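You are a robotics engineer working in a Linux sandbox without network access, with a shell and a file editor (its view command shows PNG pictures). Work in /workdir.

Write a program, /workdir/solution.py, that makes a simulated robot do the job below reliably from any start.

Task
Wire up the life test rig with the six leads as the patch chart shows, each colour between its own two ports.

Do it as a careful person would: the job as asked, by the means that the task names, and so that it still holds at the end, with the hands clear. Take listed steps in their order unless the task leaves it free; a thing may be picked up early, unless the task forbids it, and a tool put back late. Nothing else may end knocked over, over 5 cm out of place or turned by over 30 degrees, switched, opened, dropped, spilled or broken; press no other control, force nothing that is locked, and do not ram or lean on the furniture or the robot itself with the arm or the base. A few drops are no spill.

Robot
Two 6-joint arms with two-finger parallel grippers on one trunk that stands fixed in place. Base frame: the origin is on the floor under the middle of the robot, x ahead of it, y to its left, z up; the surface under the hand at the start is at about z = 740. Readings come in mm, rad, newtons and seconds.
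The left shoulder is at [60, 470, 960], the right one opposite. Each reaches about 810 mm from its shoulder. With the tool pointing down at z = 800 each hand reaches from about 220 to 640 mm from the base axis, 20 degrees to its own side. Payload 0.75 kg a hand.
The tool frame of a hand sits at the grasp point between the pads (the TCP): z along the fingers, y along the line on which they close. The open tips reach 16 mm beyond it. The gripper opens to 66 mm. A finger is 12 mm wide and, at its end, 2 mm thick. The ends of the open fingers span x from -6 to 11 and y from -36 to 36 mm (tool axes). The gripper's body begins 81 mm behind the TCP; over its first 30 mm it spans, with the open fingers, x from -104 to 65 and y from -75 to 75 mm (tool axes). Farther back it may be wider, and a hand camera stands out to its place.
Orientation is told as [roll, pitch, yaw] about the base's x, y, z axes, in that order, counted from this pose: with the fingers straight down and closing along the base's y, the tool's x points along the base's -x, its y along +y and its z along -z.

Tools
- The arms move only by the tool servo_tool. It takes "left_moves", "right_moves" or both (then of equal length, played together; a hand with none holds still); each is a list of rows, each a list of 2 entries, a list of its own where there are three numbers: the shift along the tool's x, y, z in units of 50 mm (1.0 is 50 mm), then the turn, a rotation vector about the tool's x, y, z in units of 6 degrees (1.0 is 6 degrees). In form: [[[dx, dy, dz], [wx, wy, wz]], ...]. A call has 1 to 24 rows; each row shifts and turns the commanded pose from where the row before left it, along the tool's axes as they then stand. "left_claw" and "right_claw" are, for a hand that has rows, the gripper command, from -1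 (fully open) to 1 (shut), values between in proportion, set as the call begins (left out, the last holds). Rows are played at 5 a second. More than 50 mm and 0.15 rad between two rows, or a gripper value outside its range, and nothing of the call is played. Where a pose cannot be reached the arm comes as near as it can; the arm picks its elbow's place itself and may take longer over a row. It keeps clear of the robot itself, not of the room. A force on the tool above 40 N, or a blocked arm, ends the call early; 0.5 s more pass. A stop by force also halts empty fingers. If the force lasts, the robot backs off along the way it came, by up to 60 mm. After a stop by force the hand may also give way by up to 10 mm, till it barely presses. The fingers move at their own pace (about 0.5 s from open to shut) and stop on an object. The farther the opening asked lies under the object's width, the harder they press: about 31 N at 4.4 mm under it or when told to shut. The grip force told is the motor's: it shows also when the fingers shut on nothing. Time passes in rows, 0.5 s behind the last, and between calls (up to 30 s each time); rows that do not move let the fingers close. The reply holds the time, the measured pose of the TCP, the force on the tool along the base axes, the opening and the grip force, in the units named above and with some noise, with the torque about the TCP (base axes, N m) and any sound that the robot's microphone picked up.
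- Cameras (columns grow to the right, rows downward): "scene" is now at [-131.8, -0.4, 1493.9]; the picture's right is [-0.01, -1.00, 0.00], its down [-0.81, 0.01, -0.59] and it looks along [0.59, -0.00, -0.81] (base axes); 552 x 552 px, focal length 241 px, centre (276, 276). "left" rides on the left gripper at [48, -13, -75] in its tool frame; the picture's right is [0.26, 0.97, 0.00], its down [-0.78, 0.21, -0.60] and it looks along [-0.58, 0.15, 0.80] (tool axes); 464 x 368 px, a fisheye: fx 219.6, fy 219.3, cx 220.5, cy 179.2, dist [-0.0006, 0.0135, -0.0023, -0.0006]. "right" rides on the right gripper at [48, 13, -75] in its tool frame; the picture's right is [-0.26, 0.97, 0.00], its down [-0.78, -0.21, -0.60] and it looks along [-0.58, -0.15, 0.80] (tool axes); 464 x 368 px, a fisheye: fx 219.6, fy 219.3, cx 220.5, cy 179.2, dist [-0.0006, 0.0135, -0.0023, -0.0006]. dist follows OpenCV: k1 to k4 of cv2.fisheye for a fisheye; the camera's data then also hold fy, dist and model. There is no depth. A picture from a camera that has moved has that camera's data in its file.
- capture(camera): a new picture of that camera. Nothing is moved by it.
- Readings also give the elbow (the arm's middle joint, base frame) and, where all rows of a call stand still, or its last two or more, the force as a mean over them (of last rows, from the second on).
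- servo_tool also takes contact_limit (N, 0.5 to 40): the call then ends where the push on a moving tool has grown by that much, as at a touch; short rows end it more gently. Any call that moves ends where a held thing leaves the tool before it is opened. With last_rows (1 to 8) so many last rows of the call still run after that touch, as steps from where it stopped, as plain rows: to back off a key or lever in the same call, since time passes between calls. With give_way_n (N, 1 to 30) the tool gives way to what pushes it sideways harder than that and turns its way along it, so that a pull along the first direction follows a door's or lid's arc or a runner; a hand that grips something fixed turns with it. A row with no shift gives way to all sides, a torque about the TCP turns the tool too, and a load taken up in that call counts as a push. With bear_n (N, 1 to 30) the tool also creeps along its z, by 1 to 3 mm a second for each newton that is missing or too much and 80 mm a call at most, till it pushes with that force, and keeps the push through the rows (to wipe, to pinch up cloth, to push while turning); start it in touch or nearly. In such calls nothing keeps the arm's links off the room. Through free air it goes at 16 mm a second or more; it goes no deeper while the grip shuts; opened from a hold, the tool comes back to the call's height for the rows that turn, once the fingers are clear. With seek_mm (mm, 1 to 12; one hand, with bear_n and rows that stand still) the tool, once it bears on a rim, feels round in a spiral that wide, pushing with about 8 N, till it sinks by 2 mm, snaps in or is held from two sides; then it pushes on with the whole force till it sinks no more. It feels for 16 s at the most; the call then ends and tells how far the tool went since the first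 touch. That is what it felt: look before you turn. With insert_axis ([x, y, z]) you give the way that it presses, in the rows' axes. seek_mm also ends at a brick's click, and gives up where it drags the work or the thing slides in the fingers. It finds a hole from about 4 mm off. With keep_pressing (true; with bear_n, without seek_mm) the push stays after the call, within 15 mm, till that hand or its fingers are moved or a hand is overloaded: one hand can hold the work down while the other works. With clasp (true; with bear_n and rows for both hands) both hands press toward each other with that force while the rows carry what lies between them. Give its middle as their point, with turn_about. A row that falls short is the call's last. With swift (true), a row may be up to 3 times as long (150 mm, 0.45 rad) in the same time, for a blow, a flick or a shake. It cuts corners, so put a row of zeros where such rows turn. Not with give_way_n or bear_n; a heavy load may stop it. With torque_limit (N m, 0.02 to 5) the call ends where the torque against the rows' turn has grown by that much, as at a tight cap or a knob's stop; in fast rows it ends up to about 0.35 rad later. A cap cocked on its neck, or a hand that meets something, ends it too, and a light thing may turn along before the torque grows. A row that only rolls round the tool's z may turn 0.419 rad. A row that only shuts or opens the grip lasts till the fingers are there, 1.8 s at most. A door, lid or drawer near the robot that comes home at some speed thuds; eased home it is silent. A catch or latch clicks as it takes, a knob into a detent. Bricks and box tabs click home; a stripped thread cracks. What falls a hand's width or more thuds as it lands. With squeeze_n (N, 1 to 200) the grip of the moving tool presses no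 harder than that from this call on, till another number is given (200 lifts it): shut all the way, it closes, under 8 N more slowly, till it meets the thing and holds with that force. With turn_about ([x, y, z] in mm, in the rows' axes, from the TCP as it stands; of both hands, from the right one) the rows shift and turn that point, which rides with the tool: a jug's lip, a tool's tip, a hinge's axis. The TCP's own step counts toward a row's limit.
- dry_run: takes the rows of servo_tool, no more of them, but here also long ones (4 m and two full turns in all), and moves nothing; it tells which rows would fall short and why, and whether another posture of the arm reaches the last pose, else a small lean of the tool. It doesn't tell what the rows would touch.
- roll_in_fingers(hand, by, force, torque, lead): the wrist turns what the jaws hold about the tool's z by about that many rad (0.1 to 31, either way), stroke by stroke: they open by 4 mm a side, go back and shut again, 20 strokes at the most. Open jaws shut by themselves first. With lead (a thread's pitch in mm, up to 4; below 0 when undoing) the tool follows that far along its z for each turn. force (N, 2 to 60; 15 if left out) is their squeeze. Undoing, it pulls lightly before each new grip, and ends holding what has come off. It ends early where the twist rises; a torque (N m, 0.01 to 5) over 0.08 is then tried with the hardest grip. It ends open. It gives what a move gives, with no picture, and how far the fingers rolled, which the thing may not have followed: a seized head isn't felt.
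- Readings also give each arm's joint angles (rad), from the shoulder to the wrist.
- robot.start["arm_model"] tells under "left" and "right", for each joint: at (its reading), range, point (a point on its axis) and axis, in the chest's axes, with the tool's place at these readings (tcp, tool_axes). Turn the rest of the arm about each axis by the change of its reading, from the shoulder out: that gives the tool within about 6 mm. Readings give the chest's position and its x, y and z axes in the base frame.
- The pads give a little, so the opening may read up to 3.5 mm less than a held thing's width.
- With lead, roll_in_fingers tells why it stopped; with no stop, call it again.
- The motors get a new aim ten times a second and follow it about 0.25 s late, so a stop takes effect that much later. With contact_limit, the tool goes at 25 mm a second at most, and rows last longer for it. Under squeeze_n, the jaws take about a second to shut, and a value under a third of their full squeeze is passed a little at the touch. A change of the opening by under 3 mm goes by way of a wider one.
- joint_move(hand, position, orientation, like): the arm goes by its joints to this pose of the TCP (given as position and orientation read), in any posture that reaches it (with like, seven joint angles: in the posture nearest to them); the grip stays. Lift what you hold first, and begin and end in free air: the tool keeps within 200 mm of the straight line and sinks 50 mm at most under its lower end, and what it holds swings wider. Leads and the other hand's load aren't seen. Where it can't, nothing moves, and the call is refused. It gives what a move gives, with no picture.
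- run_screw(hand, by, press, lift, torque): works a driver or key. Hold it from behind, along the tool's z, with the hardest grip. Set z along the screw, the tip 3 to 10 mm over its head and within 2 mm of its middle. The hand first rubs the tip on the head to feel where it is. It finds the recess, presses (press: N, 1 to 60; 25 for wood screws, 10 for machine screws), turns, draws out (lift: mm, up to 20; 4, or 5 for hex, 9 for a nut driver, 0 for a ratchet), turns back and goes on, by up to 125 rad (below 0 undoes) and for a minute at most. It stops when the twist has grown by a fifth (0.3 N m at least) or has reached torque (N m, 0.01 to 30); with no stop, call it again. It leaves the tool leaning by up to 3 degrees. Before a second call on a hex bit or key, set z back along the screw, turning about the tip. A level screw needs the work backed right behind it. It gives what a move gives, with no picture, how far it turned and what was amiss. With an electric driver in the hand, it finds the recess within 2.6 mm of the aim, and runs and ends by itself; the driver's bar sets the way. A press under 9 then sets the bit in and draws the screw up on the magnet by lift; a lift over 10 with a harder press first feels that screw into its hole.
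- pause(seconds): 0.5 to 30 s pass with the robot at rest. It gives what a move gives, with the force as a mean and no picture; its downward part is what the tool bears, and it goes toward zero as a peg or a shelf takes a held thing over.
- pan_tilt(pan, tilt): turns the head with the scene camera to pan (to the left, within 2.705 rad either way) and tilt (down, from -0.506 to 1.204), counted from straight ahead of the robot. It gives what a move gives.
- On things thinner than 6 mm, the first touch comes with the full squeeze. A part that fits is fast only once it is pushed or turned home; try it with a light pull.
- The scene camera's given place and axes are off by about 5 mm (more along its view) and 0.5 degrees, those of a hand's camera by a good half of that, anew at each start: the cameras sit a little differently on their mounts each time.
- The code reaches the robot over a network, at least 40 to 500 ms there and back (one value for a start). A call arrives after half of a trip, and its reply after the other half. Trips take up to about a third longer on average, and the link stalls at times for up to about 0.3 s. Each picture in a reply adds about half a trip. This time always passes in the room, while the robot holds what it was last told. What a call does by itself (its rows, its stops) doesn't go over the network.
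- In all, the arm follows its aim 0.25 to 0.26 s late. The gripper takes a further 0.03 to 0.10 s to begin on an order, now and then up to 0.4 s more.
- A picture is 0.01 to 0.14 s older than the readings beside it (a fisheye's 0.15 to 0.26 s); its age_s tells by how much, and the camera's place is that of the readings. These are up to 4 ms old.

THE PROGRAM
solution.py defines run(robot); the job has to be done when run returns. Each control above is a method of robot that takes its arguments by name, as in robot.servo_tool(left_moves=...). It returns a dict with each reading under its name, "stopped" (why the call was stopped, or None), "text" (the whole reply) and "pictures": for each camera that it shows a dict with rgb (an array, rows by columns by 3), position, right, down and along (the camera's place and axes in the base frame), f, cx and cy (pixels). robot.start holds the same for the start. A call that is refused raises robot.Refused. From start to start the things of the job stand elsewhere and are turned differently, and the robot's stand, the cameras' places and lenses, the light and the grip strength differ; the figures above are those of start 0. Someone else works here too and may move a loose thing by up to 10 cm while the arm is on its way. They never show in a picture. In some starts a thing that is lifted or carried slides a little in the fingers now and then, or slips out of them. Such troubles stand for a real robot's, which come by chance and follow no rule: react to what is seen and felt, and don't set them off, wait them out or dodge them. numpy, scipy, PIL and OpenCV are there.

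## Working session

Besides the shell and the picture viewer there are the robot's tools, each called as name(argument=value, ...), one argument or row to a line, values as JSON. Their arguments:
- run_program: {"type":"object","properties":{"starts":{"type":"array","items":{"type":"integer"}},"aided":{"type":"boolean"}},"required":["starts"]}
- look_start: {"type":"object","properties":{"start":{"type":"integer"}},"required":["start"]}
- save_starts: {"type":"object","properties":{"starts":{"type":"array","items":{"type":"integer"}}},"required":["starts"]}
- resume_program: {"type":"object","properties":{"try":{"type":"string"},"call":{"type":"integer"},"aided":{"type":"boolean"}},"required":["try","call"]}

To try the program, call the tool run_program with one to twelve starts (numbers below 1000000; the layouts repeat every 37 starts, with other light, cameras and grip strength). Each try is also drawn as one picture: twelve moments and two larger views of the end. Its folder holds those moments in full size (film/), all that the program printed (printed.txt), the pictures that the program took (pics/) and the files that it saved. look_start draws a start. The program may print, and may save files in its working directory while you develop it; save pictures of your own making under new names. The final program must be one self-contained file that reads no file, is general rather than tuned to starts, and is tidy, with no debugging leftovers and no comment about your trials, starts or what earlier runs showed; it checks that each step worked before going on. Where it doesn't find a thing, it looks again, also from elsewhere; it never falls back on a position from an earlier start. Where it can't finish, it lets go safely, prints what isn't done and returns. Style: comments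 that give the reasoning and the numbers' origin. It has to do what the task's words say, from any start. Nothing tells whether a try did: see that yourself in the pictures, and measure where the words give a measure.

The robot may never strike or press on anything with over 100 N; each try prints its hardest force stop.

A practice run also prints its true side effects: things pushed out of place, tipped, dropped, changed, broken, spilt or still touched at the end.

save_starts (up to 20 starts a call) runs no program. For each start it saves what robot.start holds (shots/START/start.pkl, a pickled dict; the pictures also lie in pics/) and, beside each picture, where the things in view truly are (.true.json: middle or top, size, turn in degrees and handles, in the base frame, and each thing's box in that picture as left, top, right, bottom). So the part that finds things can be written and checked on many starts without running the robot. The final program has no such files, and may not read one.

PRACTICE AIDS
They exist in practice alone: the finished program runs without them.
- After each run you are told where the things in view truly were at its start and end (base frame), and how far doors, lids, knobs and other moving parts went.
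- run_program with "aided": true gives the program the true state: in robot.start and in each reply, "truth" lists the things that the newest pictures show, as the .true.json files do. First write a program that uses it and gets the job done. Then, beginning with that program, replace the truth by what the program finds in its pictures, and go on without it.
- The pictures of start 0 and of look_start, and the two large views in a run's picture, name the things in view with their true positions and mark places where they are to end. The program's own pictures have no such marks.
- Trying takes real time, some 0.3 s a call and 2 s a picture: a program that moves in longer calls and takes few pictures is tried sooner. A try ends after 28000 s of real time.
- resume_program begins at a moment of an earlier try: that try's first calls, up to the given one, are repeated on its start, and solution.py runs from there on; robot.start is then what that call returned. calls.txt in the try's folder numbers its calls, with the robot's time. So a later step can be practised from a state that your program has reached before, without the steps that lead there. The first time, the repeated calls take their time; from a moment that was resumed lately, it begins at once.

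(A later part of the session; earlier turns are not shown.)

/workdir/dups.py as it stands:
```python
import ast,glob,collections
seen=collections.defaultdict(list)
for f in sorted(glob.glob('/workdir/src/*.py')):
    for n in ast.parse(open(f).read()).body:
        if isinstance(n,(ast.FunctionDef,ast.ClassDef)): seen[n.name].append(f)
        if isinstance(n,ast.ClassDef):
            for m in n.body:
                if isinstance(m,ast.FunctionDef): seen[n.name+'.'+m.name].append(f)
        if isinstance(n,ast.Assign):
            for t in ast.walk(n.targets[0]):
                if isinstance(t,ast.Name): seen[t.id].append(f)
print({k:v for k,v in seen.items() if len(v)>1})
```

```bash
cd /workdir && python dups.py; time python t_smoke.py 44 s 2>&1 | tail -5; time python t_smoke2.py 2>&1 | tail -5; wc -l src/*.py
```

```text
{}
44 yellow | l t0 0.2 lay (291 141) -1.6 (571 400) | r t0 -0.4 lay (291 -379) 2.9 (562 -146) land d276 | r c2 b1 | r sA b1 cpu 4.5 sim 168
44 blue | l t0 0.2 lay (291 141) -1.6 (571 400) | r t0 -0.4 lay (291 -379) 2.9 (562 -146) land d245 | r c3 b1 | r sB b1 cpu 4.7 sim 168
44 red land d274 | l bPOS b1 | l sFEED b1 cpu 1.6 sim 65
44 green | r t0 0.6 lay (311 181) 1.0 (262 -288) land d260 | l bEARTH b1 | l sEARTH b1 cpu 3.9 sim 142
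swift rows 1168
the black lead in battery NEG does not go quite home
the black lead in battery NEG does not go quite home
the black lead in battery NEG does not go quite home
Counter({'  miss': 426, '  entry': 286, '  push': 285, 'sight goal': 251, 'FEEL': 97, 'PECK': 69, 'CABLE': 47, '  lap': 46, '  eased': 45, '  pull': 27, 'standing': 19, 'the plug has pivoted in the fingers': 17, 'cable': 12, '  draw': 12, '  straighten': 11, 'the plug does not go in': 4, 'ok': 4})
   148 src/a_geom.py
   222 src/b_arm.py
   191 src/c_box.py
    40 src/d_survey.py
   139 src/e_plug.py
    97 src/f_chart.py
   152 src/g_hand.py
    68 src/h_held.py
   201 src/i_cell.py
   379 src/j_insert.py
   549 src/k_job.py
    94 src/l_run.py
  2280 total
real	0m22.404s
user	0m22.798s
sys	0m0.217s

real	0m26.:00s
user	0m27.061s
sys	0m0.136s
```

```bash
cd /workdir && cat build.py
```

```text
# build.py dev|final [out]: one self-contained file from src/
import sys,glob,re,ast
mode=sys.argv[1]; out=sys.argv[2] if len(sys.argv)>2 else 'solution.py'
HEAD='''"""Wire the life test rig with its six leads, as the patch chart shows.

The head camera finds the three boxes and reads the chart. Close looks by the hand cameras at the print on the
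panels then place the boxes and tell what the arms' readings get wrong. Each plug is taken from the bench, laid
down and taken again where it lies badly for its port, set upright over the port, and pushed till it snaps in
and is seen to sit on the panel. A step that fails raises Trouble; the plug is then laid down, and the work goes
on from a fresh look.
"""
'''
s=HEAD+'\n\n'.join(open(f).read().rstrip('\n')+'\n' for f in sorted(glob.glob('src/*.py')))
if mode=='dev':
    d=open('dev.py').read(); d=d[d.index('np.set_printoptions'):]
    d=re.sub(r".*shots/0/start.pkl.*\n","",d)
    s+='\n\nimport time,pickle,traceback\n'+d+'\ndef run(robot): go(robot, cap=2600)\n'
else:
    s=s.replace('note("TROUBLE", trouble)','print(f"{colour} lead: {trouble}")').replace('note("TROUBLE laying", trouble)','print(f"{colour} lead: {trouble}")')
    s='\n'.join(l for l in s.split('\n') if not re.match(r'\s*(note|tag)\(',l) and not l.endswith('# DEV'))
    s=s.replace('self.measure(','self.grip.measure(')
    s=re.sub(r'\n\n\n+(    )',r'\n\n\1',s)
    assert not re.search(r'\b(note|tag)\(|\.off\(',s)
    tree=ast.parse(s)
    # unused locals, arguments, imports, functions, attributes and constants
    for f in ast.walk(tree):
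        if isinstance(f,ast.FunctionDef):
            st={n.id for n in ast.walk(f) if isinstance(n,ast.Name) and isinstance(n.ctx,ast.Store)}|{a.arg for a in f.args.args}
            ld={n.id for n in ast.walk(f) if isinstance(n,ast.Name) and isinstance(n.ctx,ast.Load)}
            if st-ld-{'_','self'}: print('unused in',f.name,st-ld-{'_','self'})
    used={n.id for n in ast.walk(tree) if isinstance(n,ast.Name) and isinstance(n.ctx,ast.Load)}|{n.attr for n in ast.walk(tree) if isinstance(n,ast.Attribute) and isinstance(n.ctx,ast.Load)}
    made={n.name for n in ast.walk(tree) if isinstance(n,(ast.FunctionDef,ast.ClassDef))}|{n.attr for n in ast.walk(tree) if isinstance(n,ast.Attribute) and isinstance(n.ctx,ast.Store)}|{n.id for n in ast.walk(tree) if isinstance(n,ast.Name) and isinstance(n.ctx,ast.Store)}|{a.asname or a.name for n in ast.walk(tree) if isinstance(n,(ast.Import,ast.ImportFrom)) for a in n.names}
    print('never used:',made-used-{'_','run','__init__','__str__'})
    import builtins
    names={n.id for n in ast.walk(tree) if isinstance(n,ast.Name)}-made-set(dir(builtins))-{a.arg for a in ast.walk(tree) if isinstance(a,ast.arg)}
    print('undefined:',names,'longest line',max(map(len,s.split('\n'))))
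compile(s,out,'exec'); open(out,'w').write(s); print(out,s.count('\n'),'lines')
```

```bash
cd /workdir && python build.py final && cut -c1-220 solution.py | sed -n 1,420p
```

```text
never used: set()
undefined: {'refusal', 'trouble'} longest line 147
solution.py 2253 lines
"""Wire the life test rig with its six leads, as the patch chart shows.

The head camera finds the three boxes and reads the chart. Close looks by the hand cameras at the print on the
panels then place the boxes and tell what the arms' readings get wrong. Each plug is taken from the bench, laid
down and taken again where it lies badly for its port, set upright over the port, and pushed till it snaps in
and is seen to sit on the panel. A step that fails raises Trouble; the plug is then laid down, and the work goes
on from a fresh look.
"""
import base64
import contextlib
import functools
import itertools

import cv2
import numpy as np
from scipy import ndimage
from scipy.optimize import linear_sum_assignment, minimize
from scipy.spatial import ConvexHull
from scipy.spatial.transform import Rotation

# ---------------------------------------------------------------------------
# Geometry. Lengths are in mm and angles in rad, in the base frame.
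# ---------------------------------------------------------------------------
rad = np.radians
norm = np.linalg.norm
UP = np.array([0.0, 0.0, 1.0])
TABLE = 740.0  # height of the bench top


def rot_x(a):
    return np.array([[1, 0, 0], [0, np.cos(a), -np.sin(a)], [0, np.sin(a), np.cos(a)]])


def rot_y(a):
    return np.array([[np.cos(a), 0, np.sin(a)], [0, 1, 0], [-np.sin(a), 0, np.cos(a)]])


def rot_z(a):
    return np.array([[np.cos(a), -np.sin(a), 0], [np.sin(a), np.cos(a), 0], [0, 0, 1]])


def rot_of(vector):
    return cv2.Rodrigues(np.array(vector, float))[0]


def vector_of(rotation):
    return Rotation.from_matrix(rotation).as_rotvec()


def wrap(a):
    return (a + np.pi) % (2 * np.pi) - np.pi


def unit(v):
    return v / (norm(v, axis=-1, keepdims=True) + 1e-12)


def heading(a):
    return np.stack([np.cos(a), np.sin(a), np.zeros_like(a, float)], -1)


def bearing(v):
    return np.arctan2(v[..., 1], v[..., 0])


def tool_axes(yaw, pitch=0.0, roll=0.0):
    """The tool's axes, as columns, for an orientation as the robot tells it."""
    return rot_z(yaw) @ rot_y(pitch) @ rot_x(roll) @ np.diag([-1.0, 1.0, -1.0])


class View:
    """A picture with its lens, seen from a pose (axes: right, down, along)."""

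    def __init__(self, picture, position=None, axes=None):
        self.picture = picture
        self.rgb = picture["rgb"]
        if position is None:
            position = picture["position"]
            u, _, vt = np.linalg.svd(np.array([picture[k] for k in ("right", "down", "along")]).T)
            axes = u @ vt
        self.position, self.axes = np.array(position, float), axes
        self.focal = np.array([picture["f"], picture.get("fy", picture["f"])])
        self.centre = np.array([picture["cx"], picture["cy"]])
        self.dist = picture["dist"] if picture.get("model") == "fisheye" else None

    def moved(self, change):
        """The same picture from a pose shifted by change[:3] and turned by change[3:]."""
        return View(self.picture, self.position + change[:3], rot_of(change[3:]) @ self.axes)

    def stretch(self, angle):
        a, k = angle * angle, self.dist
        return 1 + a * (k[0] + a * (k[1] + a * (k[2] + a * k[3])))

    def pixels(self, points):
        v = (np.asarray(points, float) - self.position) @ self.axes
        if self.dist is None:
            return self.centre + self.focal * v[..., :2] / np.maximum(v[..., 2:], 1e-3)
        r = np.hypot(v[..., :1], v[..., 1:2]) + 1e-9
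        angle = np.minimum(np.arctan2(r, v[..., 2:]), 1.7)
        return self.centre + self.focal * v[..., :2] * (angle * self.stretch(angle) / r)

    def rays(self, pixels):
        p = (np.asarray(pixels, float) - self.centre) / self.focal
        if self.dist is None:
            return unit(np.concatenate([p, np.ones_like(p[..., :1])], -1)) @ self.axes.T
        r = np.hypot(p[..., :1], p[..., 1:]) + 1e-9
        angle = r
        for _ in range(4):
            angle = r / self.stretch(angle)
        return np.concatenate([p * np.sin(angle) / r, np.cos(angle)], -1) @ self.axes.T

    def on_level(self, pixels, z):
        """Where the pixels' rays meet the level plane at height z."""
        d = self.rays(pixels)
        return self.position + d * (z - self.position[2]) / np.minimum(d[..., 2:], -1e-3)

    def shows(self, pixels, margin=0):
        """Which pixels lie in the picture; a fisheye's image circle ends 1.1 rad off its axis."""
        size = np.array(self.rgb.shape[1::-1])
        ok = np.all((pixels >= margin) & (pixels <= size - 1 - margin), -1)
        if self.dist is not None:
            ok &= norm(pixels - self.centre, axis=-1) < 1.1 * self.focal[0] - margin
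        return ok

    def sample(self, image, points):
        """Values of an image at a two-dimensional array of points in space."""
        uv = self.pixels(points).astype(np.float32)
        return cv2.remap(image, uv, None, cv2.INTER_LINEAR, borderMode=cv2.BORDER_REPLICATE)

    def grey(self):
        return self.rgb.astype(np.float32).mean(2)


class Solid:
    """A convex thing, given by its corners."""

    def __init__(self, corners):
        self.planes = np.unique(ConvexHull(corners).equations.round(6), axis=0)

    def heights(self, points):
        return np.asarray(points) @ self.planes[:, :3].T + self.planes[:, 3]

    def gap(self, points):
        """How far points lie outside, at least."""
        return functools.reduce(np.maximum, (points @ plane[:3] + plane[3] for plane in self.planes))

    def hides(self, eye, points, margin=0.0):
        start, end = self.heights(eye) - margin, self.heights(points) - margin
        crossing = start / np.where(np.abs(start - end) < 1e-9, 1e-9, start - end)
        enters = np.where(start > 0, np.where(end > 0, 2, crossing), 0).max(-1)
        leaves = np.where((start <= 0) & (end > 0), crossing, 1).min(-1)
        return enters < leaves


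def corners(xs, ys, zs):
    return np.array(list(itertools.product(xs, ys, zs)), float)


# ---------------------------------------------------------------------------
# The arms: turn, shoulder, elbow, then a roll-pitch-roll wrist. Link lengths
# and ranges are those of robot.start["arm_model"].
# ---------------------------------------------------------------------------
UPPER_ARM, FOREARM, HAND = 305.9, 300.0, 199.7
CRANK = np.arctan2(60, 300)  # the elbow sits 60 mm off the upper arm's line
# The elbow is straight at 0.2 rad; near there its friction reads as a force that stops the arm.
LOWEST = np.array([-3.0, -1.75, 0.55, -2.9, 0.27, -3.02])
HIGHEST = np.array([3.0, 1.17, 3.05, 2.9, 2.16, 3.02])
# What a plan keeps clear of those limits, so that a closer look may still shift a pose by 15 mm.
SPARE = np.array([0.1, 0.06, 0.18, 0.1, 0.07, 0.12])
# How far a joint's aim runs ahead of it when it turns backward and forward (friction and sag).
LEAD = np.array([[-3, -45, -10, -6, -6, -6], [3, -3, 2, 6, 6, 6]]) / 1000
STIFFNESS = np.array([130, 190, 400, 100, 130, 50.0])  # N m per rad, from how far pushed joints give
# Spread of what the readings get wrong: six joint zeros, the shoulder's place, and the camera's
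# place and turn on its mount.
ARM_SPREAD = np.r_[0.01, 0.02, 0.03, 0.08, 0.05, 0.05, [3.0] * 3, [3.0] * 3, [0.007] * 3]


def chain(q):
    """The TCP (from the shoulder), the tool's axes, and each joint's place and axis."""
    turn = rot_z(q[0])
    elbow = turn @ rot_y(q[1] + CRANK)[:, 2] * UPPER_ARM
    fore = turn @ rot_y(q[1] + q[2])
    wrist = elbow + fore[:, 2] * FOREARM
    rolled = fore @ rot_z(q[3])
    axes = rolled @ rot_y(q[4]) @ rot_z(q[5])
    places = np.array([np.zeros(3), np.zeros(3), elbow, wrist, wrist, wrist])
    spins = np.array([UP, turn[:, 1], turn[:, 1], fore[:, 2], rolled[:, 1], axes[:, 2]])
    return wrist + axes[:, 2] * HAND, axes, places, spins


def posture(tcp, axes):
    """Joint angles for one or many tool poses (from the shoulder), wrist bent forward; NaN if out of reach."""
    wrist = tcp - axes[..., 2] * HAND
    r = norm(wrist, axis=-1)
    r = np.where((r > 60) & (r < UPPER_ARM + FOREARM - 1), r, np.nan)
    lift = np.arccos((UPPER_ARM ** 2 + r * r - FOREARM ** 2) / (2 * UPPER_ARM * r))
    bend = np.arccos((r * r - UPPER_ARM ** 2 - FOREARM ** 2) / (2 * UPPER_ARM * FOREARM))
    turn, shoulder, elbow = bearing(wrist), np.arccos(wrist[..., 2] / r) - lift - CRANK, bend + CRANK
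    pitch = (shoulder + elbow)[..., None]
    side, fore = heading(turn + np.pi / 2), np.sin(pitch) * heading(turn) + np.cos(pitch) * UP
    m = np.stack([np.cross(side, fore), side, fore], -2) @ axes
    return np.stack([turn, shoulder, elbow, bearing(m[..., 2]), np.arccos(np.clip(m[..., 2, 2], -1, 1)),
                     np.arctan2(m[..., 2, 1], -m[..., 2, 0])], -1)


class Trouble(Exception):
    """A step did not work out; the job goes on from a fresh look."""


class Link:
    """The robot, with its newest readings. Plugs snap as they go in and pop as they come out; `seated` counts them by ear."""

    def __init__(self, robot):
        self.robot, self.readings, self.seated = robot, robot.start, 0

    def call(self, name, **arguments):
        try:
            reply = getattr(self.robot, name)(**arguments)
        except self.robot.Refused as refusal:
            raise Trouble(f"the robot refused {name}: {refusal}") from None
        if "left_position" in reply:
            self.readings = reply
        self.seated += sum(line.count("snap") - line.count("pop") for line in reply.get("text", "").splitlines() if line.startswith("heard"))
        return reply

    def capture(self, camera):
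        return self.call("capture", camera=camera)["pictures"][camera]


class Arm:
    """One arm. Joint angles are as read; poses are true ones, corrected by `error`."""

    def __init__(self, link, side):
        self.link, self.side = link, side
        self.sign = 1 if side == "right" else -1
        self.shoulder = np.add(link.readings["chest position"], link.readings["arm_model"][side]["point"][1])
        self.error = np.zeros(len(ARM_SPREAD))
        self.lead = LEAD.copy()
        self.rising = 0.043  # how far the shoulder's aim lies above that of a descent, for it to rise
        self.update()
        self.aim = self.q.copy()
        self.adrift = False  # whether the robot's commanded pose may differ from `aim`

    def reading(self, name):
        return self.link.readings[f"{self.side}_{name}"]

    def update(self):
        """Take the joint angles from the readings, sharpened by the steadier reading of the pose."""
        j = self.reading("joint angles")
        q = np.array([self.sign * j[0], j[1], j[3], self.sign * j[4], j[5], self.sign * j[6]])
        roll, pitch, yaw = self.reading("orientation")
        tcp, axes, places, spins = chain(q)
        jac = np.c_[np.cross(spins, tcp - places), HAND * spins].T
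        miss = np.r_[self.reading("position") - self.shoulder - tcp, HAND * vector_of(tool_axes(yaw, pitch, roll) @ axes.T)]
        self.q = q + np.linalg.solve(jac.T @ jac + 50 ** 2 * np.eye(6), jac.T @ miss)

    def pose(self, q=None, error=None):
        error = self.error if error is None else error
        tcp, axes = chain((self.q if q is None else q) + error[:6])[:2]
        return self.shoulder + error[6:9] + tcp, axes

    def point(self, local, q=None):
        tcp, axes = self.pose(q)
        return tcp + np.asarray(local) @ axes.T

    def view(self, picture, q=None, error=None):
        """A picture of this hand's camera, from where the camera truly was."""
        q, error = self.q if q is None else q, self.error if error is None else error
        told, (told_tcp, told_axes), (tcp, axes) = View(picture), chain(q)[:2], self.pose(q, error)
        mount = (told.position - self.shoulder - told_tcp) @ told_axes + error[9:12]
        return View(picture, tcp + axes @ mount, axes @ rot_of(error[12:]) @ told_axes.T @ told.axes)

    def look(self):
        # A picture can be 0.26 s older than the readings, so the arm must have come to rest.
        self.play([self.aim])
        return self.view(self.link.capture(self.side))

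    def joints_for(self, tcp, axes, spare=SPARE):
        """Joint angles for one or many tool poses, and whether the arm reaches them."""
        q = posture(tcp - self.shoulder - self.error[6:9], axes) - self.error[:6]
        return q, np.all((q > LOWEST + spare) & (q < HIGHEST - spare), -1)

    def bring(self, q, local, place, along=None, toward=None, ease=(1, 1, 1, 0, 0, 0)):
        """Change q little, so that a point of the tool gets to a place, and its line `along` points
        `toward`. `ease` tells how freely each joint may take part. Near the stretched wrist, where
        the plugs go in, this stays tame while a full pose would spin the forearm."""
        q, ease = np.array(q, float), np.array(ease, float)
        for _ in range(12):
            tcp, axes, places, spins = chain(q + self.error[:6])
            point = tcp + axes @ local
            jac, miss = np.cross(spins, point - places).T, place - self.shoulder - self.error[6:9] - point
            if along is not None:
                jac = np.r_[jac, 100 * np.cross(spins, axes @ along).T]
                miss = np.r_[miss, 100 * (toward - axes @ along)]
            jac = jac * ease
            step = ease * np.linalg.solve(jac.T @ jac + 9 * np.eye(6), jac.T @ miss)
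            q += step * min(1, 0.3 / (np.abs(step).max() + 1e-9))
            if np.abs(step).max() < 1e-4:
                break
        return q

    def passing(self, q, place):
        """Joint angles like q with the TCP at a place, the wrist straightened as far as that needs; or None."""
        for bend in np.linspace(q[4], 0.4, 5):
            there = self.bring(np.r_[q[:4], bend, q[5]], np.zeros(3), place)
            if np.all((there > LOWEST) & (there < HIGHEST)) and norm(self.pose(there)[0] - place) < 5:
                return there
        return None

    def way(self, start, goal, step=30.0):
        """Joint angles from start to goal: the wrist turns evenly while the TCP goes straight."""
        a, b = self.pose(start)[0], self.pose(goal)[0]
        count = int(max(norm(b - a) / step, norm(goal - start) / 0.14)) + 1
        while True:
            way = [self.bring(start + (goal - start) * t, np.zeros(3), a + (b - a) * t) for t in np.arange(1, count) / count]
            way = [q if q[2] > LOWEST[2] - 0.1 else start + (goal - start) * (i + 1) / count for i, q in enumerate(way)]
            if self.strain([start] + way + [goal]) < 1:
                return way + [goal]
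            count += 1 + count // 5

    @staticmethod
    def rows(way):
        poses = [chain(q)[:2] for q in way]
        return [[list((p1 - p0) @ r0 / 50), list(vector_of(r0.T @ r1) / rad(6))]
                for (p0, r0), (p1, r1) in zip(poses, poses[1:])]

    def strain(self, way):
        """The longest row of a way, as a share of what is safe: 1 unit (50 mm) and 1.43 units (0.15 rad) are allowed."""
        return np.max(norm(self.rows(way), axis=2) / [0.95, 1.35])

    def play(self, way, opening=None, **options):
        """Aim at these joint angles in turn. Gives why the arm was stopped, or None."""
        allowed = 3 if options.get("swift") else 1
        way = [q for a, b in zip([self.aim, *way], way) for q in np.linspace(a, b, 2 + int((self.strain([a, b]) / allowed) ** 1.3))[1:]]
        if opening is not None:
            options[self.side + "_claw"] = 1 - opening / 33
        for first in range(0, len(way), 24):
            part = list(way[first:first + 24])
            reply = self.link.call("servo_tool", **{self.side + "_moves": self.rows([self.aim] + part)}, **options)
            self.update()
            self.aim = np.array(self.q if reply["stopped"] else part[-1])
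            self.adrift |= bool(reply["stopped"]) or "out of reach" in reply["text"]
            if reply["stopped"]:
                return reply["stopped"]
        return None

    def jump(self, q):
        """Go by the robot's own joint_move. Rows count from the commanded pose, which the robot
        does not tell; after this move it is known."""
        tcp, axes = chain(q)[:2]
        yaw, pitch, roll = Rotation.from_matrix(axes @ tool_axes(0)).as_euler("ZYX")
        stopped = self.link.call("joint_move", hand=self.side, position=list(self.shoulder + tcp), orientation=[roll, pitch, yaw],
                                 like=[self.sign * q[0], q[1], 0.0, q[2], self.sign * q[3], q[4], self.sign * q[5]])["stopped"]
        self.update()
        self.aim, self.adrift = np.array(self.q if stopped else q), False

    def move(self, *goals, step=30.0, **options):
        """Go through these joint angles; at the last, each joint is aimed beyond its goal by what
        friction holds back. Gives why the arm was stopped, or None."""
        change = goals[-1] - ([self.q] + list(goals))[-2]
        side, joints = (change > 0).astype(int), np.arange(6)
        moving = (np.abs(change) > 0.0006) | (len(goals) > 1)
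        aims = [self.aim] + [q + self.lead.mean(0) for q in goals[:-1]] + [np.where(moving, goals[-1] + self.lead[side, joints], self.aim)]
        stopped = self.play([q for a, b in zip(aims, aims[1:]) for q in self.way(a, b, step)], **options)
        if not stopped:
            moving &= np.abs(change) > 0.01 * (len(goals) > 1)
            seen = np.clip(self.aim - self.q, LEAD[side, joints] - 0.015, LEAD[side, joints] + 0.015)
            self.lead[side[moving], joints[moving]] = seen[moving]
        return stopped

    def pushing(self, q, local, force):
        """The aim at which the arm, standing at q, puts this force (N) on a point of the tool."""
        tcp, axes, places, spins = chain(q)
        return q + np.cross(spins, tcp + axes @ local - places) @ force / 1000 / STIFFNESS

    def rest(self):
        """Aim where the arm stands, so that it stops pressing on what it touches."""
        self.lead = LEAD.copy()
        reach = norm(chain(self.q)[0][:2])
        return self.q + [0, -0.02 * reach / 650, -0.004, 0, 0, 0]


# ---------------------------------------------------------------------------
# The boxes, and finding them by the print on their panels.
# ---------------------------------------------------------------------------
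INK_SCALE = 4  # pixels to the mm in the tracings of that print


class Box:
    """One of the three units. Its own axes: x to the back, y to the left, origin mid-panel."""

    def __init__(self, name, size, pitch, row, ports, tracing):
        ink = cv2.imdecode(np.frombuffer(base64.b64decode(tracing), np.uint8), cv2.IMREAD_GRAYSCALE).astype(np.float32) / 255
        self.name, self.size, self.ink = name, np.array(size, float), ink
        middle = (len(ports) - 1) / 2
        self.ports = {p: np.array([row, (middle - i) * pitch, 0.0]) for i, p in enumerate(ports)}
        self.pose = np.zeros(3)  # x, y and yaw
        # A mark is a word, a port or a display: letters under 2.5 mm apart run together.
        words = cv2.dilate((ink > 0.5).astype(np.uint8), np.ones((1, int(2.5 * INK_SCALE)), np.uint8))
        self.marks = []
        for x, y, w, h, _ in cv2.connectedComponentsWithStats(words)[2][1:]:
            centre = (np.array(ink.shape) / 2 - [y + h / 2, x + w / 2]) / INK_SCALE
            self.marks.append((np.r_[centre, 0.0], np.array([h + 5 * INK_SCALE, w + 2.5 * INK_SCALE, 0]) / 2 / INK_SCALE))

    @property
    def top(self):
        return TABLE + self.size[2]

    def to_base(self, points, pose=None):
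        x, y, yaw = self.pose if pose is None else pose
        return np.asarray(points) @ rot_z(yaw).T + [x, y, self.top]

    def to_own(self, points):
        return (np.asarray(points) - [*self.pose[:2], self.top]) @ rot_z(self.pose[2])

    def port(self, name):
        return self.to_base(self.ports[name])

    def distance(self, points):
        """How far points lie outside the box's outline, seen from above (negative inside)."""
```

```bash
cd /workdir && cut -c1-220 solution.py | sed -n 420,860p
```

```text
        """How far points lie outside the box's outline, seen from above (negative inside)."""
        over = np.abs(self.to_own(points)[..., :2]) - self.size[:2] / 2
        return norm(np.maximum(over, 0), axis=-1) + np.minimum(over.max(-1), 0)

    def ink_at(self, own):
        place = (np.array(self.ink.shape) - 1) / 2 - own[..., :2] * INK_SCALE
        return cv2.remap(self.ink, place[..., ::-1].astype(np.float32), None, cv2.INTER_LINEAR)


def vertex(a, b, c):
    return float(np.clip((a - c) / (2 * (a - 2 * b + c) - 1e-9), -0.5, 0.5))


def peak_of(score, y, x):
    """The place of a local maximum, to a fraction of a pixel."""
    return np.array([x + vertex(*score[y, x - 1:x + 2]), y + vertex(*score[y - 1:y + 2, x])])


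RING = np.array([[a, b, 0] for a in (-1, 0, 1) for b in (-1, 0, 1) if a or b], float)


def match_marks(view, boxes, reach, keep=1):
    """Look for each mark within `reach` pixels of where this view should show it.

    Gives (box, the mark's place on it, pixel, correlation), for up to `keep` places a mark.
    A mark that a finger, a lead or a plug covers correlates badly and drops out.
    """
    border = reach + 2
    grey = cv2.copyMakeBorder(cv2.GaussianBlur(view.grey(), (0, 0), 0.6), *[border] * 4, cv2.BORDER_REPLICATE)
    found = []
    for box in boxes:
        if view.position[2] < box.top + 15:
            continue
        for centre, half in box.marks:
            outline = view.pixels(box.to_base(centre + RING * half))
            if not view.shows(outline, 1).all() or min(cv2.minAreaRect(outline.astype(np.float32))[1]) < 4.5:
                continue
            (x0, y0), (x1, y1) = np.floor(outline.min(0)).astype(int), np.ceil(outline.max(0)).astype(int) + 1
            fine = 2 if (x1 - x0) * (y1 - y0) > 900 else 4
            grid = np.meshgrid(*[(np.arange(a * fine, b * fine) + 0.5) / fine - 0.5 for a, b in ((x0, x1), (y0, y1))])
            own = box.to_own(view.on_level(np.stack(grid, -1), box.top))
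            inside = np.all(np.abs(own - centre)[..., :2] < half[:2], -1).astype(np.float32)
            patch, mask = (cv2.resize(a, (x1 - x0, y1 - y0), interpolation=cv2.INTER_AREA)
                           for a in (box.ink_at(own) * inside, inside))
            patch = 1 - cv2.GaussianBlur(patch, (0, 0), 0.85, borderType=cv2.BORDER_CONSTANT)
            area = grey[y0 + 1:y1 + 2 * border - 1, x0 + 1:x1 + 2 * border - 1]
            score = cv2.matchTemplate(area, patch, cv2.TM_CCOEFF_NORMED, mask=(mask > 0.7).astype(np.float32))
            score = np.nan_to_num(score, nan=0, posinf=0, neginf=0)
            tops = (score == cv2.dilate(score, np.ones((5, 5)))) & (score > 0.62) & (score < 1.001)
            places = sorted(np.argwhere(tops[1:-1, 1:-1]) + 1, key=lambda p: -score[p[0], p[1]])
            for y, x in places[:keep]:
                pixel = view.pixels(box.to_base(centre)) + peak_of(score, y, x) - (reach + 1)
                found.append((box, centre, pixel, float(score[y, x])))
    return found


def pixel_error(correlation):
    """A clean match is good to a quarter pixel; a partly covered one to about one."""
    return 0.2 + 3.0 * (1 - np.asarray(correlation))


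def solve(residuals, spread, start=None, rounds=8, scale=2.0):
    """Least squares with a Gaussian prior round zero, in which outliers count less and less.

    `residuals` gives one row per observation, in units of its error; `spread` holds the
    prior's standard deviations.
    """
    spread = np.asarray(spread, float)
    x = np.zeros(len(spread)) if start is None else np.array(start, float) / spread
    for k in range(rounds):
        r = residuals(x * spread)
        jac = np.stack([(residuals((x + 1e-3 * e) * spread) - r) / 1e-3 for e in np.eye(len(x))], -1)
        width = scale * max(1, 2 ** (rounds - 4 - k))
        weight = 1 / (1 + (r * r).mean(1) / width ** 2)
        info = np.einsum("n,nki,nkj->ij", weight, jac, jac) + np.eye(len(x))
        x = x - np.linalg.solve(info, np.einsum("n,nki,nk->i", weight, jac, r) + x)
    return x * spread


def common_turn(view, found, tolerance):
    """The turn of the camera that most matches agree on, tried from pairs of them."""
    want = unit(np.array([b.to_base(c) for b, c, _, _ in found]) - view.position)
    seen = view.rays([f[2] for f in found])
    mark = np.unique(want.round(6), axis=0, return_inverse=True)[1].ravel()
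    worth = np.array([f[3] for f in found]) - 0.5
    best, answer = 0, None
    pairs = np.argwhere(np.triu((np.abs(np.arccos(np.clip(want @ want.T, -1, 1)) - np.arccos(np.clip(seen @ seen.T, -1, 1)))
                                 < tolerance) & (want @ want.T < np.cos(0.12))))
    for pair in sorted(pairs, key=lambda p: -worth[p].sum())[:600]:
        u, _, vt = np.linalg.svd(want[pair].T @ seen[pair])
        turn = u @ np.diag([1, 1, np.linalg.det(u @ vt)]) @ vt
        fit = worth * np.maximum(0, 1 - (norm(seen @ turn.T - want, axis=1) / tolerance) ** 2)
        total = ndimage.maximum(fit, mark, np.unique(mark)).sum()
        if total > best and np.trace(turn) > 1 + 2 * np.cos(0.3):
            best, answer = total, (vector_of(turn), [f for f, w in zip(found, fit) if w > 0])
    return answer


def view_change(view, found, shift, turn, start=None, trust=None):
    """The change of a view's pose that brings these matches into place; `shift` and `turn` tell how far
    off it may be. With `trust`, marks on other boxes than that one count less, because the boxes' places
    are known less well than their print."""
    points, pixels = np.array([b.to_base(c) for b, c, _, _ in found]), np.array([f[2] for f in found])
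    error = np.array([[pixel_error(f[3]) + 0.4 * (trust is not None and f[0] is not trust)] for f in found])
    return solve(lambda change: (view.moved(change).pixels(points) - pixels) / error, np.repeat([shift, turn], 3), start)


def locate(view, boxes, shift, turn, trust=None):
    """Correct a view's pose by the print on the boxes. Gives the corrected view and the matches that
    bear it out, or None."""
    reach = int(view.focal[0] * (2.5 * turn + 2 * shift / 120)) + 3
    found = match_marks(view, boxes, min(reach, 60), keep=3)
    agreed = common_turn(view, found, 0.02 + shift / 400) if len(found) > 2 else None
    if agreed is None:
        return None
    change, found = np.r_[0, 0, 0, agreed[0]], agreed[1]
    for reach in (7, 3, 2, 0):
        if len(found) < 3:
            return None
        change = view_change(view, found, shift, turn, change, trust)
        if reach:
            found = match_marks(view.moved(change), boxes, reach)
    view = view.moved(change)
    found = [f for f in found if norm(view.pixels(f[0].to_base(f[1])) - f[2]) < 1.5]
    return (view, found) if len(found) >= 4 else None


def level_grid(centre, half, z, step):
    """Points of a level rectangle, laid out as a map: x up, y to the left."""
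    xs, ys = (c + np.arange(h, -h - 1e-6, -step) for c, h in zip(centre, half))
    return np.stack(np.broadcast_arrays(xs[:, None], ys[None, :], float(z)), -1)


def spot_box(view, box, around=(480, 0, 0), reach=(260, 420, 0.6), step=2.5):
    """Find a box's panel in a picture of the head camera, within `reach` of a pose. Gives the correlation and the pose."""
    grid = level_grid(around[:2], np.add(reach[:2], step * (box.size[1] / 2 // step + 12)), box.top, step)
    seen = np.log(view.sample(view.grey(), grid) + 10)
    # Only the print is compared, not the light that falls on it.
    seen = seen - cv2.GaussianBlur(seen, (0, 0), 12 / step)
    best = (-1.0, None)
    patch = level_grid((0, 0), [step * (box.size[1] / 2 // step + 12)] * 2, 0, step / 4)
    for yaw in around[2] + np.arange(-reach[2], reach[2] + 0.01, 0.03):
        own = patch @ rot_z(yaw)
        over = (np.abs(own[..., :2]) - box.size[:2] / 2).max(-1)
        # Ink gives back about a fifth of the panel's light, what lies round it about half; the
        # camera's pixels are about 4 mm wide there.
        light = np.where(over < 0, 1 - 0.8 * box.ink_at(own), 0.5).astype(np.float32)
        light = np.log(cv2.GaussianBlur(light, (0, 0), 2.6 * 4 / step)[::4, ::4])
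        light, mask = light - cv2.GaussianBlur(light, (0, 0), 12 / step), (over < 3)[::4, ::4].astype(np.float32)
        score = np.nan_to_num(cv2.matchTemplate(seen, light, cv2.TM_CCOEFF_NORMED, mask=mask), nan=0, posinf=0, neginf=0)
        y, x = np.unravel_index(score.argmax(), score.shape)
        if best[0] < score[y, x] < 1:
            best = (float(score[y, x]), np.r_[grid[y + len(light) // 2, x + len(light) // 2, :2], yaw])
    return best


class Survey:
    """The boxes' poses and both arms' errors, fitted together to the print seen by the hands."""

    def __init__(self, boxes, arms):
        self.boxes, self.arms, self.sights = boxes, arms, []
        self.first = np.array([b.pose for b in boxes])
        self.estimate = np.zeros(3 * len(boxes) + len(arms) * len(ARM_SPREAD))

    def add(self, arm, view, found):
        owners = np.array([self.boxes.index(f[0]) for f in found])
        own, pixels = np.array([f[1] for f in found]), np.array([f[2] for f in found])
        points = np.array([b.to_base(c) for b, c, _, _ in found])
        # Beyond the fitted errors a camera's pose scatters by about 1 mm and 0.3 degrees, which
        # moves all marks of one picture together.
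        scatter = np.stack([(view.moved(d).pixels(points) - view.pixels(points)).ravel()
                            for d in np.diag([1.0] * 3 + [0.005] * 3)], -1)
        cov = np.diag(np.repeat(pixel_error([f[3] for f in found]), 2) ** 2) + scatter @ scatter.T
        self.sights.append((arm, arm.q.copy(), view.picture, owners, own, pixels, np.linalg.inv(np.linalg.cholesky(cov))))

    def split(self, x):
        return self.first + x[:self.first.size].reshape(-1, 3), x[self.first.size:].reshape(len(self.arms), -1)

    def misses(self, x):
        poses, errors = self.split(x)
        rows = []
        for arm, q, picture, owners, own, pixels, whiten in self.sights:
            points = np.stack([b.to_base(own, p) for b, p in zip(self.boxes, poses)])[owners, np.arange(len(own))]
            seen = arm.view(picture, q, errors[self.arms.index(arm)]).pixels(points)
            rows.append((whiten @ (seen - pixels).ravel()).reshape(-1, 2))
        return np.concatenate(rows)

    def fit(self, rounds=8):
        # The head camera placed the boxes to about 10 mm and 3 degrees.
        spread = np.r_[np.tile([10, 10, 0.05], len(self.boxes)), np.tile(ARM_SPREAD, len(self.arms))]
        self.estimate = solve(self.misses, spread, self.estimate, rounds)
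        poses, errors = self.split(self.estimate)
        for box, pose in zip(self.boxes, poses):
            box.pose = pose
        for arm, error in zip(self.arms, errors):
            arm.error = error


# ---------------------------------------------------------------------------
# Plugs lying about. Measured in close pictures: a pin of 14 x 4 mm, a body of
# 30 x 13 x 13 mm and a tail of 10 mm, on a cable 4 mm thick.
# ---------------------------------------------------------------------------
PIN, BODY, THICK = 14.0, 30.0, 13.0
# log(red / green) and log(blue / green) of each plastic against the mat. Shade leaves them alone.
HUES = {"red": (1.1, 0.0), "yellow": (0.3, -0.95), "blue": (-0.45, 0.75), "green": (-0.65, -0.3), "grey": (0.13, 0.08)}


class Plug:
    """A plug lying flat: the middle of its body and the direction of its pin. One that was seen has
    a score, and one that is to be laid may have a place for its `twin`."""

    def __init__(self, colour, place, angle, score=1.0, twin=None):
        self.colour, self.place, self.angle, self.score, self.twin = colour, np.array(place, float), angle, score, twin

    @property
    def tip(self):
        return self.shifted(BODY / 2 + PIN, 0).place

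    def shifted(self, ahead, left):
        return Plug(self.colour, self.place + rot_z(self.angle) @ [ahead, left, 0], self.angle, self.score)


def colour_evidence(rgb, seen, step, pixel):
    """For each lead's colour, a map of how much a level view looks like it (0 to 1)."""
    light = np.log(cv2.GaussianBlur(rgb, (0, 0), 0.6) + 6)
    hue = light[..., [0, 2]] - light[..., 1:2]
    hue -= np.median(hue[seen], axis=0)
    maps = {}
    for colour, direction in HUES.items():
        size, (u, v) = norm(direction), unit(np.array(direction))
        maps[colour] = np.clip((hue @ [u, v] - 1.2 * np.abs(hue @ [-v, u]) - min(0.04, 0.12 * size)) / (0.85 * size), 0, 1)
    # White and black share the hue of grey, and are lighter and no lighter than the mat round them.
    plain = maps.pop("grey") * np.clip(1.3 - 3 * np.max(list(maps.values()), axis=0), 0, 1)
    grey = light.mean(2)
    grey = np.where(seen, grey, np.median(grey[seen]))
    grey = (grey - cv2.medianBlur((grey * 45).astype(np.uint8), 2 * int(22 / step) + 1) / 45).astype(np.float32)
    # Where the camera is overexposed, white loses that hue.
    glaring = np.clip((rgb.max(2) - 230) / 20, 0, 1) * np.clip((rgb.min(2) - 160) / 30, 0, 1)
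    maps["white"] = np.clip((grey - 0.05) / 0.7, 0, 1) * np.clip(2 * plain, glaring, 1)
    # The cameras' sharpening draws a dark line, two pixels wide, round light things.
    halo = cv2.dilate(cv2.GaussianBlur(grey, (0, 0), 2.5 / step), np.ones([2 * int(2.5 * pixel / step) + 1] * 2))
    maps["black"] = plain * np.clip(0.6 - 3 * grey, 0, 1) * np.clip(2.2 - 3 * halo, 0, 1)
    return {colour: (m * seen).astype(np.float32) for colour, m in maps.items()}


def plug_pattern(angle, step, blur, colour):
    """Maps centred on a plug's body: its shape, the part that counts, and the room before its pin."""
    own = level_grid((0, 0), [step * (44 // step)] * 2, 0, step / 2) @ rot_z(angle)
    s, t = own[..., 0], np.abs(own[..., 1])
    behind = -s - BODY / 2
    shape = (np.abs(s) < BODY / 2) & (t < THICK / 2 + 0.5) | (behind > 0) & (t < np.maximum(4 - 0.15 * behind, 2))
    # The steel pin has the hue of the white and black plugs.
    shape = shape + {"white": 0.5, "black": 0.3}.get(colour, 0) * ((s > BODY / 2) & (s < BODY / 2 + PIN) & (t < 2))
    shape = cv2.GaussianBlur(shape.astype(np.float32), (0, 0), 2 * blur / step)
    maps = shape, (s > -40) & (s < 34) & (t < 13 + blur), (s > 28) & (s < 42) & (t < 5)
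    return [m[::2, ::2].ravel().astype(np.float32) for m in maps]


class Ground:
    """A level patch of a picture, as a map of the leads' colours. `cover` hides parts of it."""

    def __init__(self, view, centre, half, cover):
        self.view, z = view, TABLE + THICK / 2
        self.pixel = norm(np.r_[centre[:2], z] - view.position) / view.focal[0]
        self.step = float(np.clip(0.7 * self.pixel, 1.0, 2.2))
        self.grid = level_grid(centre[:2], np.add(half, 44), z, self.step)
        self.seen = view.shows(view.pixels(self.grid), 2)
        coarse = self.grid[1::2, 1::2]
        # The camera's place is known to about 3 mm.
        hidden = np.any([solid.hides(view.position, coarse, 3.0) for solid in cover], axis=0).astype(np.uint8)
        self.seen &= cv2.resize(hidden, self.seen.shape[::-1], interpolation=cv2.INTER_NEAREST) == 0
        self.seen[0, 0] = True
        self.evidence = colour_evidence(view.sample(view.rgb, self.grid).astype(np.float32), self.seen, self.step, self.pixel)

    def at(self, image, points):
        cells = (self.grid[0, 0, :2] - np.asarray(points)[..., :2]) / self.step
        return ndimage.map_coordinates(image, np.moveaxis(cells, -1, 0), order=1, mode="nearest")

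    def clutter(self, points, blur, but=None):
        """How much of the ground round these points is covered by leads."""
        leads = np.max([m for colour, m in self.evidence.items() if colour != but], axis=0)
        return self.at(cv2.GaussianBlur(np.clip(2 * leads - 0.3, 0, 1), (0, 0), blur / self.step), points)

    def traces(self, colour):
        """Places on the lead of this colour; first those at which it runs out of sight."""
        lead = cv2.GaussianBlur(self.evidence[colour], (0, 0), 4 / self.step)
        worth = lead * (0.05 + cv2.GaussianBlur(1.0 - self.seen, (0, 0), 10 / self.step))
        return self.grid[lead > 0.1][np.argsort(-worth[lead > 0.1])[::8]]

    def plugs(self, colour, expected=None):
        """The plugs of a colour that lie here, the likeliest first. Pin and tail look much alike, so a match
        that points against an `expected` plug counts the less, the more clearly that one was seen."""
        evidence, step = self.evidence[colour], self.step
        angles = np.arange(0, 2 * np.pi, rad(10))
        shape, mask, room = np.stack([plug_pattern(a, step, 0.5 + 0.55 * self.pixel, colour) for a in angles], -1)
        edge = int(44 // step)
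        windows = [np.lib.stride_tricks.sliding_window_view(m, [2 * edge + 1] * 2) for m in (evidence, self.seen.astype(np.float32))]
        places = np.argwhere(cv2.GaussianBlur(evidence, (0, 0), 4 / step)[edge:-edge, edge:-edge] > 0.2)
        scores = np.zeros((len(angles), *evidence.shape), np.float32)
        for part in np.array_split(places, len(places) // 500 + 1):
            e, v = (w[part[:, 0], part[:, 1]].reshape(len(part), len(mask)) for w in windows)
            # Correlation over the seen part only. A match counts less if it is faint, if it is half
            # hidden, or if it goes on beyond the pin, as a cable or a crack does.
            count, sum_e, sum_s = v @ mask + 1, e @ mask, v @ (shape * mask)
            together = e @ (shape * mask) - sum_e * sum_s / count
            spread_e = np.maximum(e ** 2 @ mask - sum_e ** 2 / count, 0) + 0.002 * count
            spread_s = np.maximum(v @ (shape ** 2 * mask) - sum_s ** 2 / count, 1)
            strength = np.maximum(together / spread_s, 1e-3)
            shown = np.minimum(sum_s / (shape * mask).sum(0), count / mask.sum(0) + 0.2)
            goes_on = e @ room / (v @ room + 1) / strength
            scores[:, part[:, 0] + edge, part[:, 1] + edge] = (
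                together / np.sqrt(spread_e * spread_s) * np.minimum(strength / 0.45, 1) ** 0.5
                * np.minimum(shown + 0.1, 1) * np.clip(1.05 - 0.6 * goes_on, 0.7, 1)).T
        if expected:
            scores[np.cos(angles - expected.angle) < -0.5] *= np.interp(expected.score, (0.65, 0.9), (1, 0.65))
        best, found = scores.max(0), []
        for y, x in np.argwhere((best == cv2.dilate(best, np.ones([2 * int(9 / step) + 1] * 2))) & (best > 0.45)):
            k = scores[:, y, x].argmax()
            around = scores[np.arange(k - 1, k + 2) % len(angles), y - 1:y + 2, x - 1:x + 2].max(axis=(1, 2))
            angle = angles[k] + rad(10) * vertex(*around)
            place = self.grid[0, 0] - step * np.r_[peak_of(best, y, x)[::-1], 0]
            # A cable has a plug's colour and length, but leaves most of its width bare.
            body = place + corners(np.arange(-12, 13, 2), np.arange(-5, 6), (0,)) @ rot_z(angle).T
            filled = np.percentile(np.r_[self.at(evidence, body)[self.at(self.seen * 1.0, body) > 0.9], 0], 25)
            found.append(Plug(colour, place, wrap(angle), float(best[y, x] * min(0.65 + 1.2 * filled, 1))))
        found.sort(key=lambda plug: -plug.score)
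        # A weaker match that overlaps a plug is that plug's tail or pin.
        return [p for i, p in enumerate(found) if not any(
            np.all(np.abs((p.place - o.place) @ rot_z(o.angle))[:2] < [32, 10]) for o in found[:i])]


def front_edge(view, start):
    """Where the bench's dark rim, or the robot's stand before it, ends the ground in front of x = start."""
    grid = level_grid((start - 160, 0), (160, 250), TABLE, 4.0)
    rows = np.median(view.sample(view.grey(), grid), axis=1)
    dark = np.flatnonzero(rows[4:] < 0.72 * rows[:-4])
    return grid[dark[0] + 3 if len(dark) else 20, 0, 0]


# ---------------------------------------------------------------------------
# The patch chart: an A3 sheet that leans back by 30 degrees. On it, u runs to
# the left from the middle and v up from the lower edge. Each row holds a bar in
# the lead's colour and, for each end, a stripe in the box's colour and a dark
# label with the port's name.
# ---------------------------------------------------------------------------
SHEET, SHEET_LEAN = np.array([420.0, 297.0]), rad(30)
ROWS = 242.0 - 43 * np.arange(6)
LABELS, LABEL_SIZE, STRIPES = (66.0, -176.0), np.array([50.0, 31.0]), (200.0, -42.0)
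# log(red, green, blue) of the bars against the paper.
BARS = {"red": (-0.3, -1.2, -1.2), "green": (-1.0, -0.4, -0.85), "blue": (-1.1, -0.75, -0.25),
        "yellow": (0.0, -0.1, -0.75), "black": (-1.5, -1.5, -1.5), "white": (0.05, 0.05, 0.05)}
# How much a box's stripe darkens the paper's red and blue.
STRIPE_SHADE = {"battery": (-0.3, -0.3), "sample": (-0.1, -0.25), "counter": (-0.75, -0.5)}


def sheet_grid(centre, half, step):
    """Places (u, v) of a rectangle on the sheet, laid out as one reads it."""
    return np.stack(np.meshgrid(*[c + np.arange(h, -h - 1e-6, -step) for c, h in zip(centre, half)]), -1)


def on_sheet(pose, places):
    axes = rot_z(pose[2]) @ rot_y(SHEET_LEAN)
    return places @ axes[:, 1:].T + [pose[0], pose[1], TABLE]


def chart_pattern(view, step=5.0):
    """The picture and the sheet's layout, both with even light taken out, and the layout's places."""
    grey = np.log(view.grey() + 10)
    places = sheet_grid((0, 160), (230, 155), step)
    u, v = places[..., 0], places[..., 1]
    label = (np.abs(u[..., None] - LABELS).min(-1) < LABEL_SIZE[0] / 2) & (np.abs(v[..., None] - ROWS).min(-1) < LABEL_SIZE[1] / 2)
    title = (np.abs(u - 5) < 195) & (np.abs(v - 283) < 11)
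    pattern = ((np.abs(u) < SHEET[0] / 2) & (v < SHEET[1] + 5)) - label * 1.0 - title * 0.4
    pattern = cv2.GaussianBlur(pattern.astype(np.float32), (0, 0), 0.7)
    return cv2.GaussianBlur(grey, (0, 0), 0.7) - cv2.GaussianBlur(grey, (0, 0), 8), pattern - cv2.GaussianBlur(pattern, (0, 0), 32 / step), places


def spot_chart(view, behind, step=5.0):
    """Find the chart by the pattern of its labels. Gives the correlation and (x, y, yaw) of its foot."""
    grey, pattern, places = chart_pattern(view, step)
    band, best = sheet_grid((0, 160), (630, 155), step), (-1.0, None)
    for x, yaw in itertools.product(behind[0] + np.arange(0, 260, 12), np.arange(-0.35, 0.36, 0.05)):
        pose = np.array([x, behind[1], yaw])
        score = cv2.matchTemplate(view.sample(grey, on_sheet(pose, band)), pattern, cv2.TM_CCOEFF_NORMED)[0]
        if score.max() > best[0]:
            best = (score.max(), pose + (400 - step * score.argmax()) * heading(yaw + np.pi / 2))
    fit = minimize(lambda p: -np.corrcoef(view.sample(grey, on_sheet(p, places)).ravel(), pattern.ravel())[0, 1], best[1],
                   method="Nelder-Mead", options={"initial_simplex": best[1] + np.r_[np.zeros((1, 3)), np.diag([5, 4, 0.02])], "maxfev": 120})
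    return -fit.fun, fit.x


def label_of(box, port, blur):
    """How a port's label should look, a pixel to the mm: the panel's word, as large as fits."""
    centre, half = min(box.marks, key=lambda mark: norm(mark[0] - box.ports[port] - [-22, 0, 0]))
    word = box.ink_at(centre + level_grid((0, 0), half[:2], 0, 0.25))
    x, y, w, h = cv2.boundingRect((word > 0.5).astype(np.uint8))
    scale = min(43 / w, 22 / h)
    move = np.array([[scale, 0, 24.5 - scale * (x + w / 2 - 0.5)], [0, scale, 15 - scale * (y + h / 2 - 0.5)]])
    label = cv2.warpAffine(cv2.GaussianBlur(word, (0, 0), 0.5 / scale), move, (50, 31))
    return cv2.GaussianBlur(np.pad(label, 8, constant_values=1), (0, 0), blur)[10:-10, 10:-10]


def chart_evidence(view, pose, boxes):
    """How well each row's bar fits each colour, and each end's label and stripe each port."""
    light = np.log(view.rgb.astype(np.float32) + 8)

    def patch(centre, half):
        return view.sample(light, on_sheet(pose, sheet_grid(centre, half, 1.0)))

    def shade(centre, half, beside):
        return np.mean(patch(centre, half), (0, 1)) - np.median(patch(np.add(centre, beside), half), (0, 1))

    bars = np.array([shade((0, v), (25, 3), (0, 21)) for v in ROWS])
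    colours = -norm(bars[:, None] - np.array(list(BARS.values())), axis=2)
    pixel = norm(on_sheet(pose, SHEET * [0, 0.5]) - view.position) / view.focal[0]
    labels = [[label_of(box, port, k * pixel) for k in (0.45, 0.7)] for box in boxes for port in box.ports]
    shades = np.array([STRIPE_SHADE[box.name] for box in boxes for _ in box.ports])
    ports = []
    for v, (u, stripe) in itertools.product(ROWS, zip(LABELS, STRIPES)):
        seen = np.exp(patch((u, v), LABEL_SIZE / 2 + 4).mean(2))
        words = [max(cv2.matchTemplate(seen, t, cv2.TM_CCOEFF_NORMED).max() for t in pair) for pair in labels]
        ports.append(words - 0.3 * norm(shade((stripe, v + 12), (1, 2), (-25, 0))[[0, 2]] - shades, axis=1))
    return colours, np.array(ports)


def best_match(scores):
    """The best one-to-one matching of the chart's entries (one or two a row) to what they may be.
    Gives the row of each thing, and the lead over the best matching that differs in that."""
    rows = np.arange(len(scores)) * len(ROWS) // len(scores)
    entries, things = linear_sum_assignment(scores, maximize=True)
    others = []
    for row, thing in zip(rows, things):
        barred = scores.copy()
        barred[rows == row, thing] = -1e3
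        others.append(barred[linear_sum_assignment(barred, maximize=True)].sum())
    return rows[things.argsort()], scores[entries, things].sum() - max(others)


# ---------------------------------------------------------------------------
# The hand, and what stands in its way.
# ---------------------------------------------------------------------------
```

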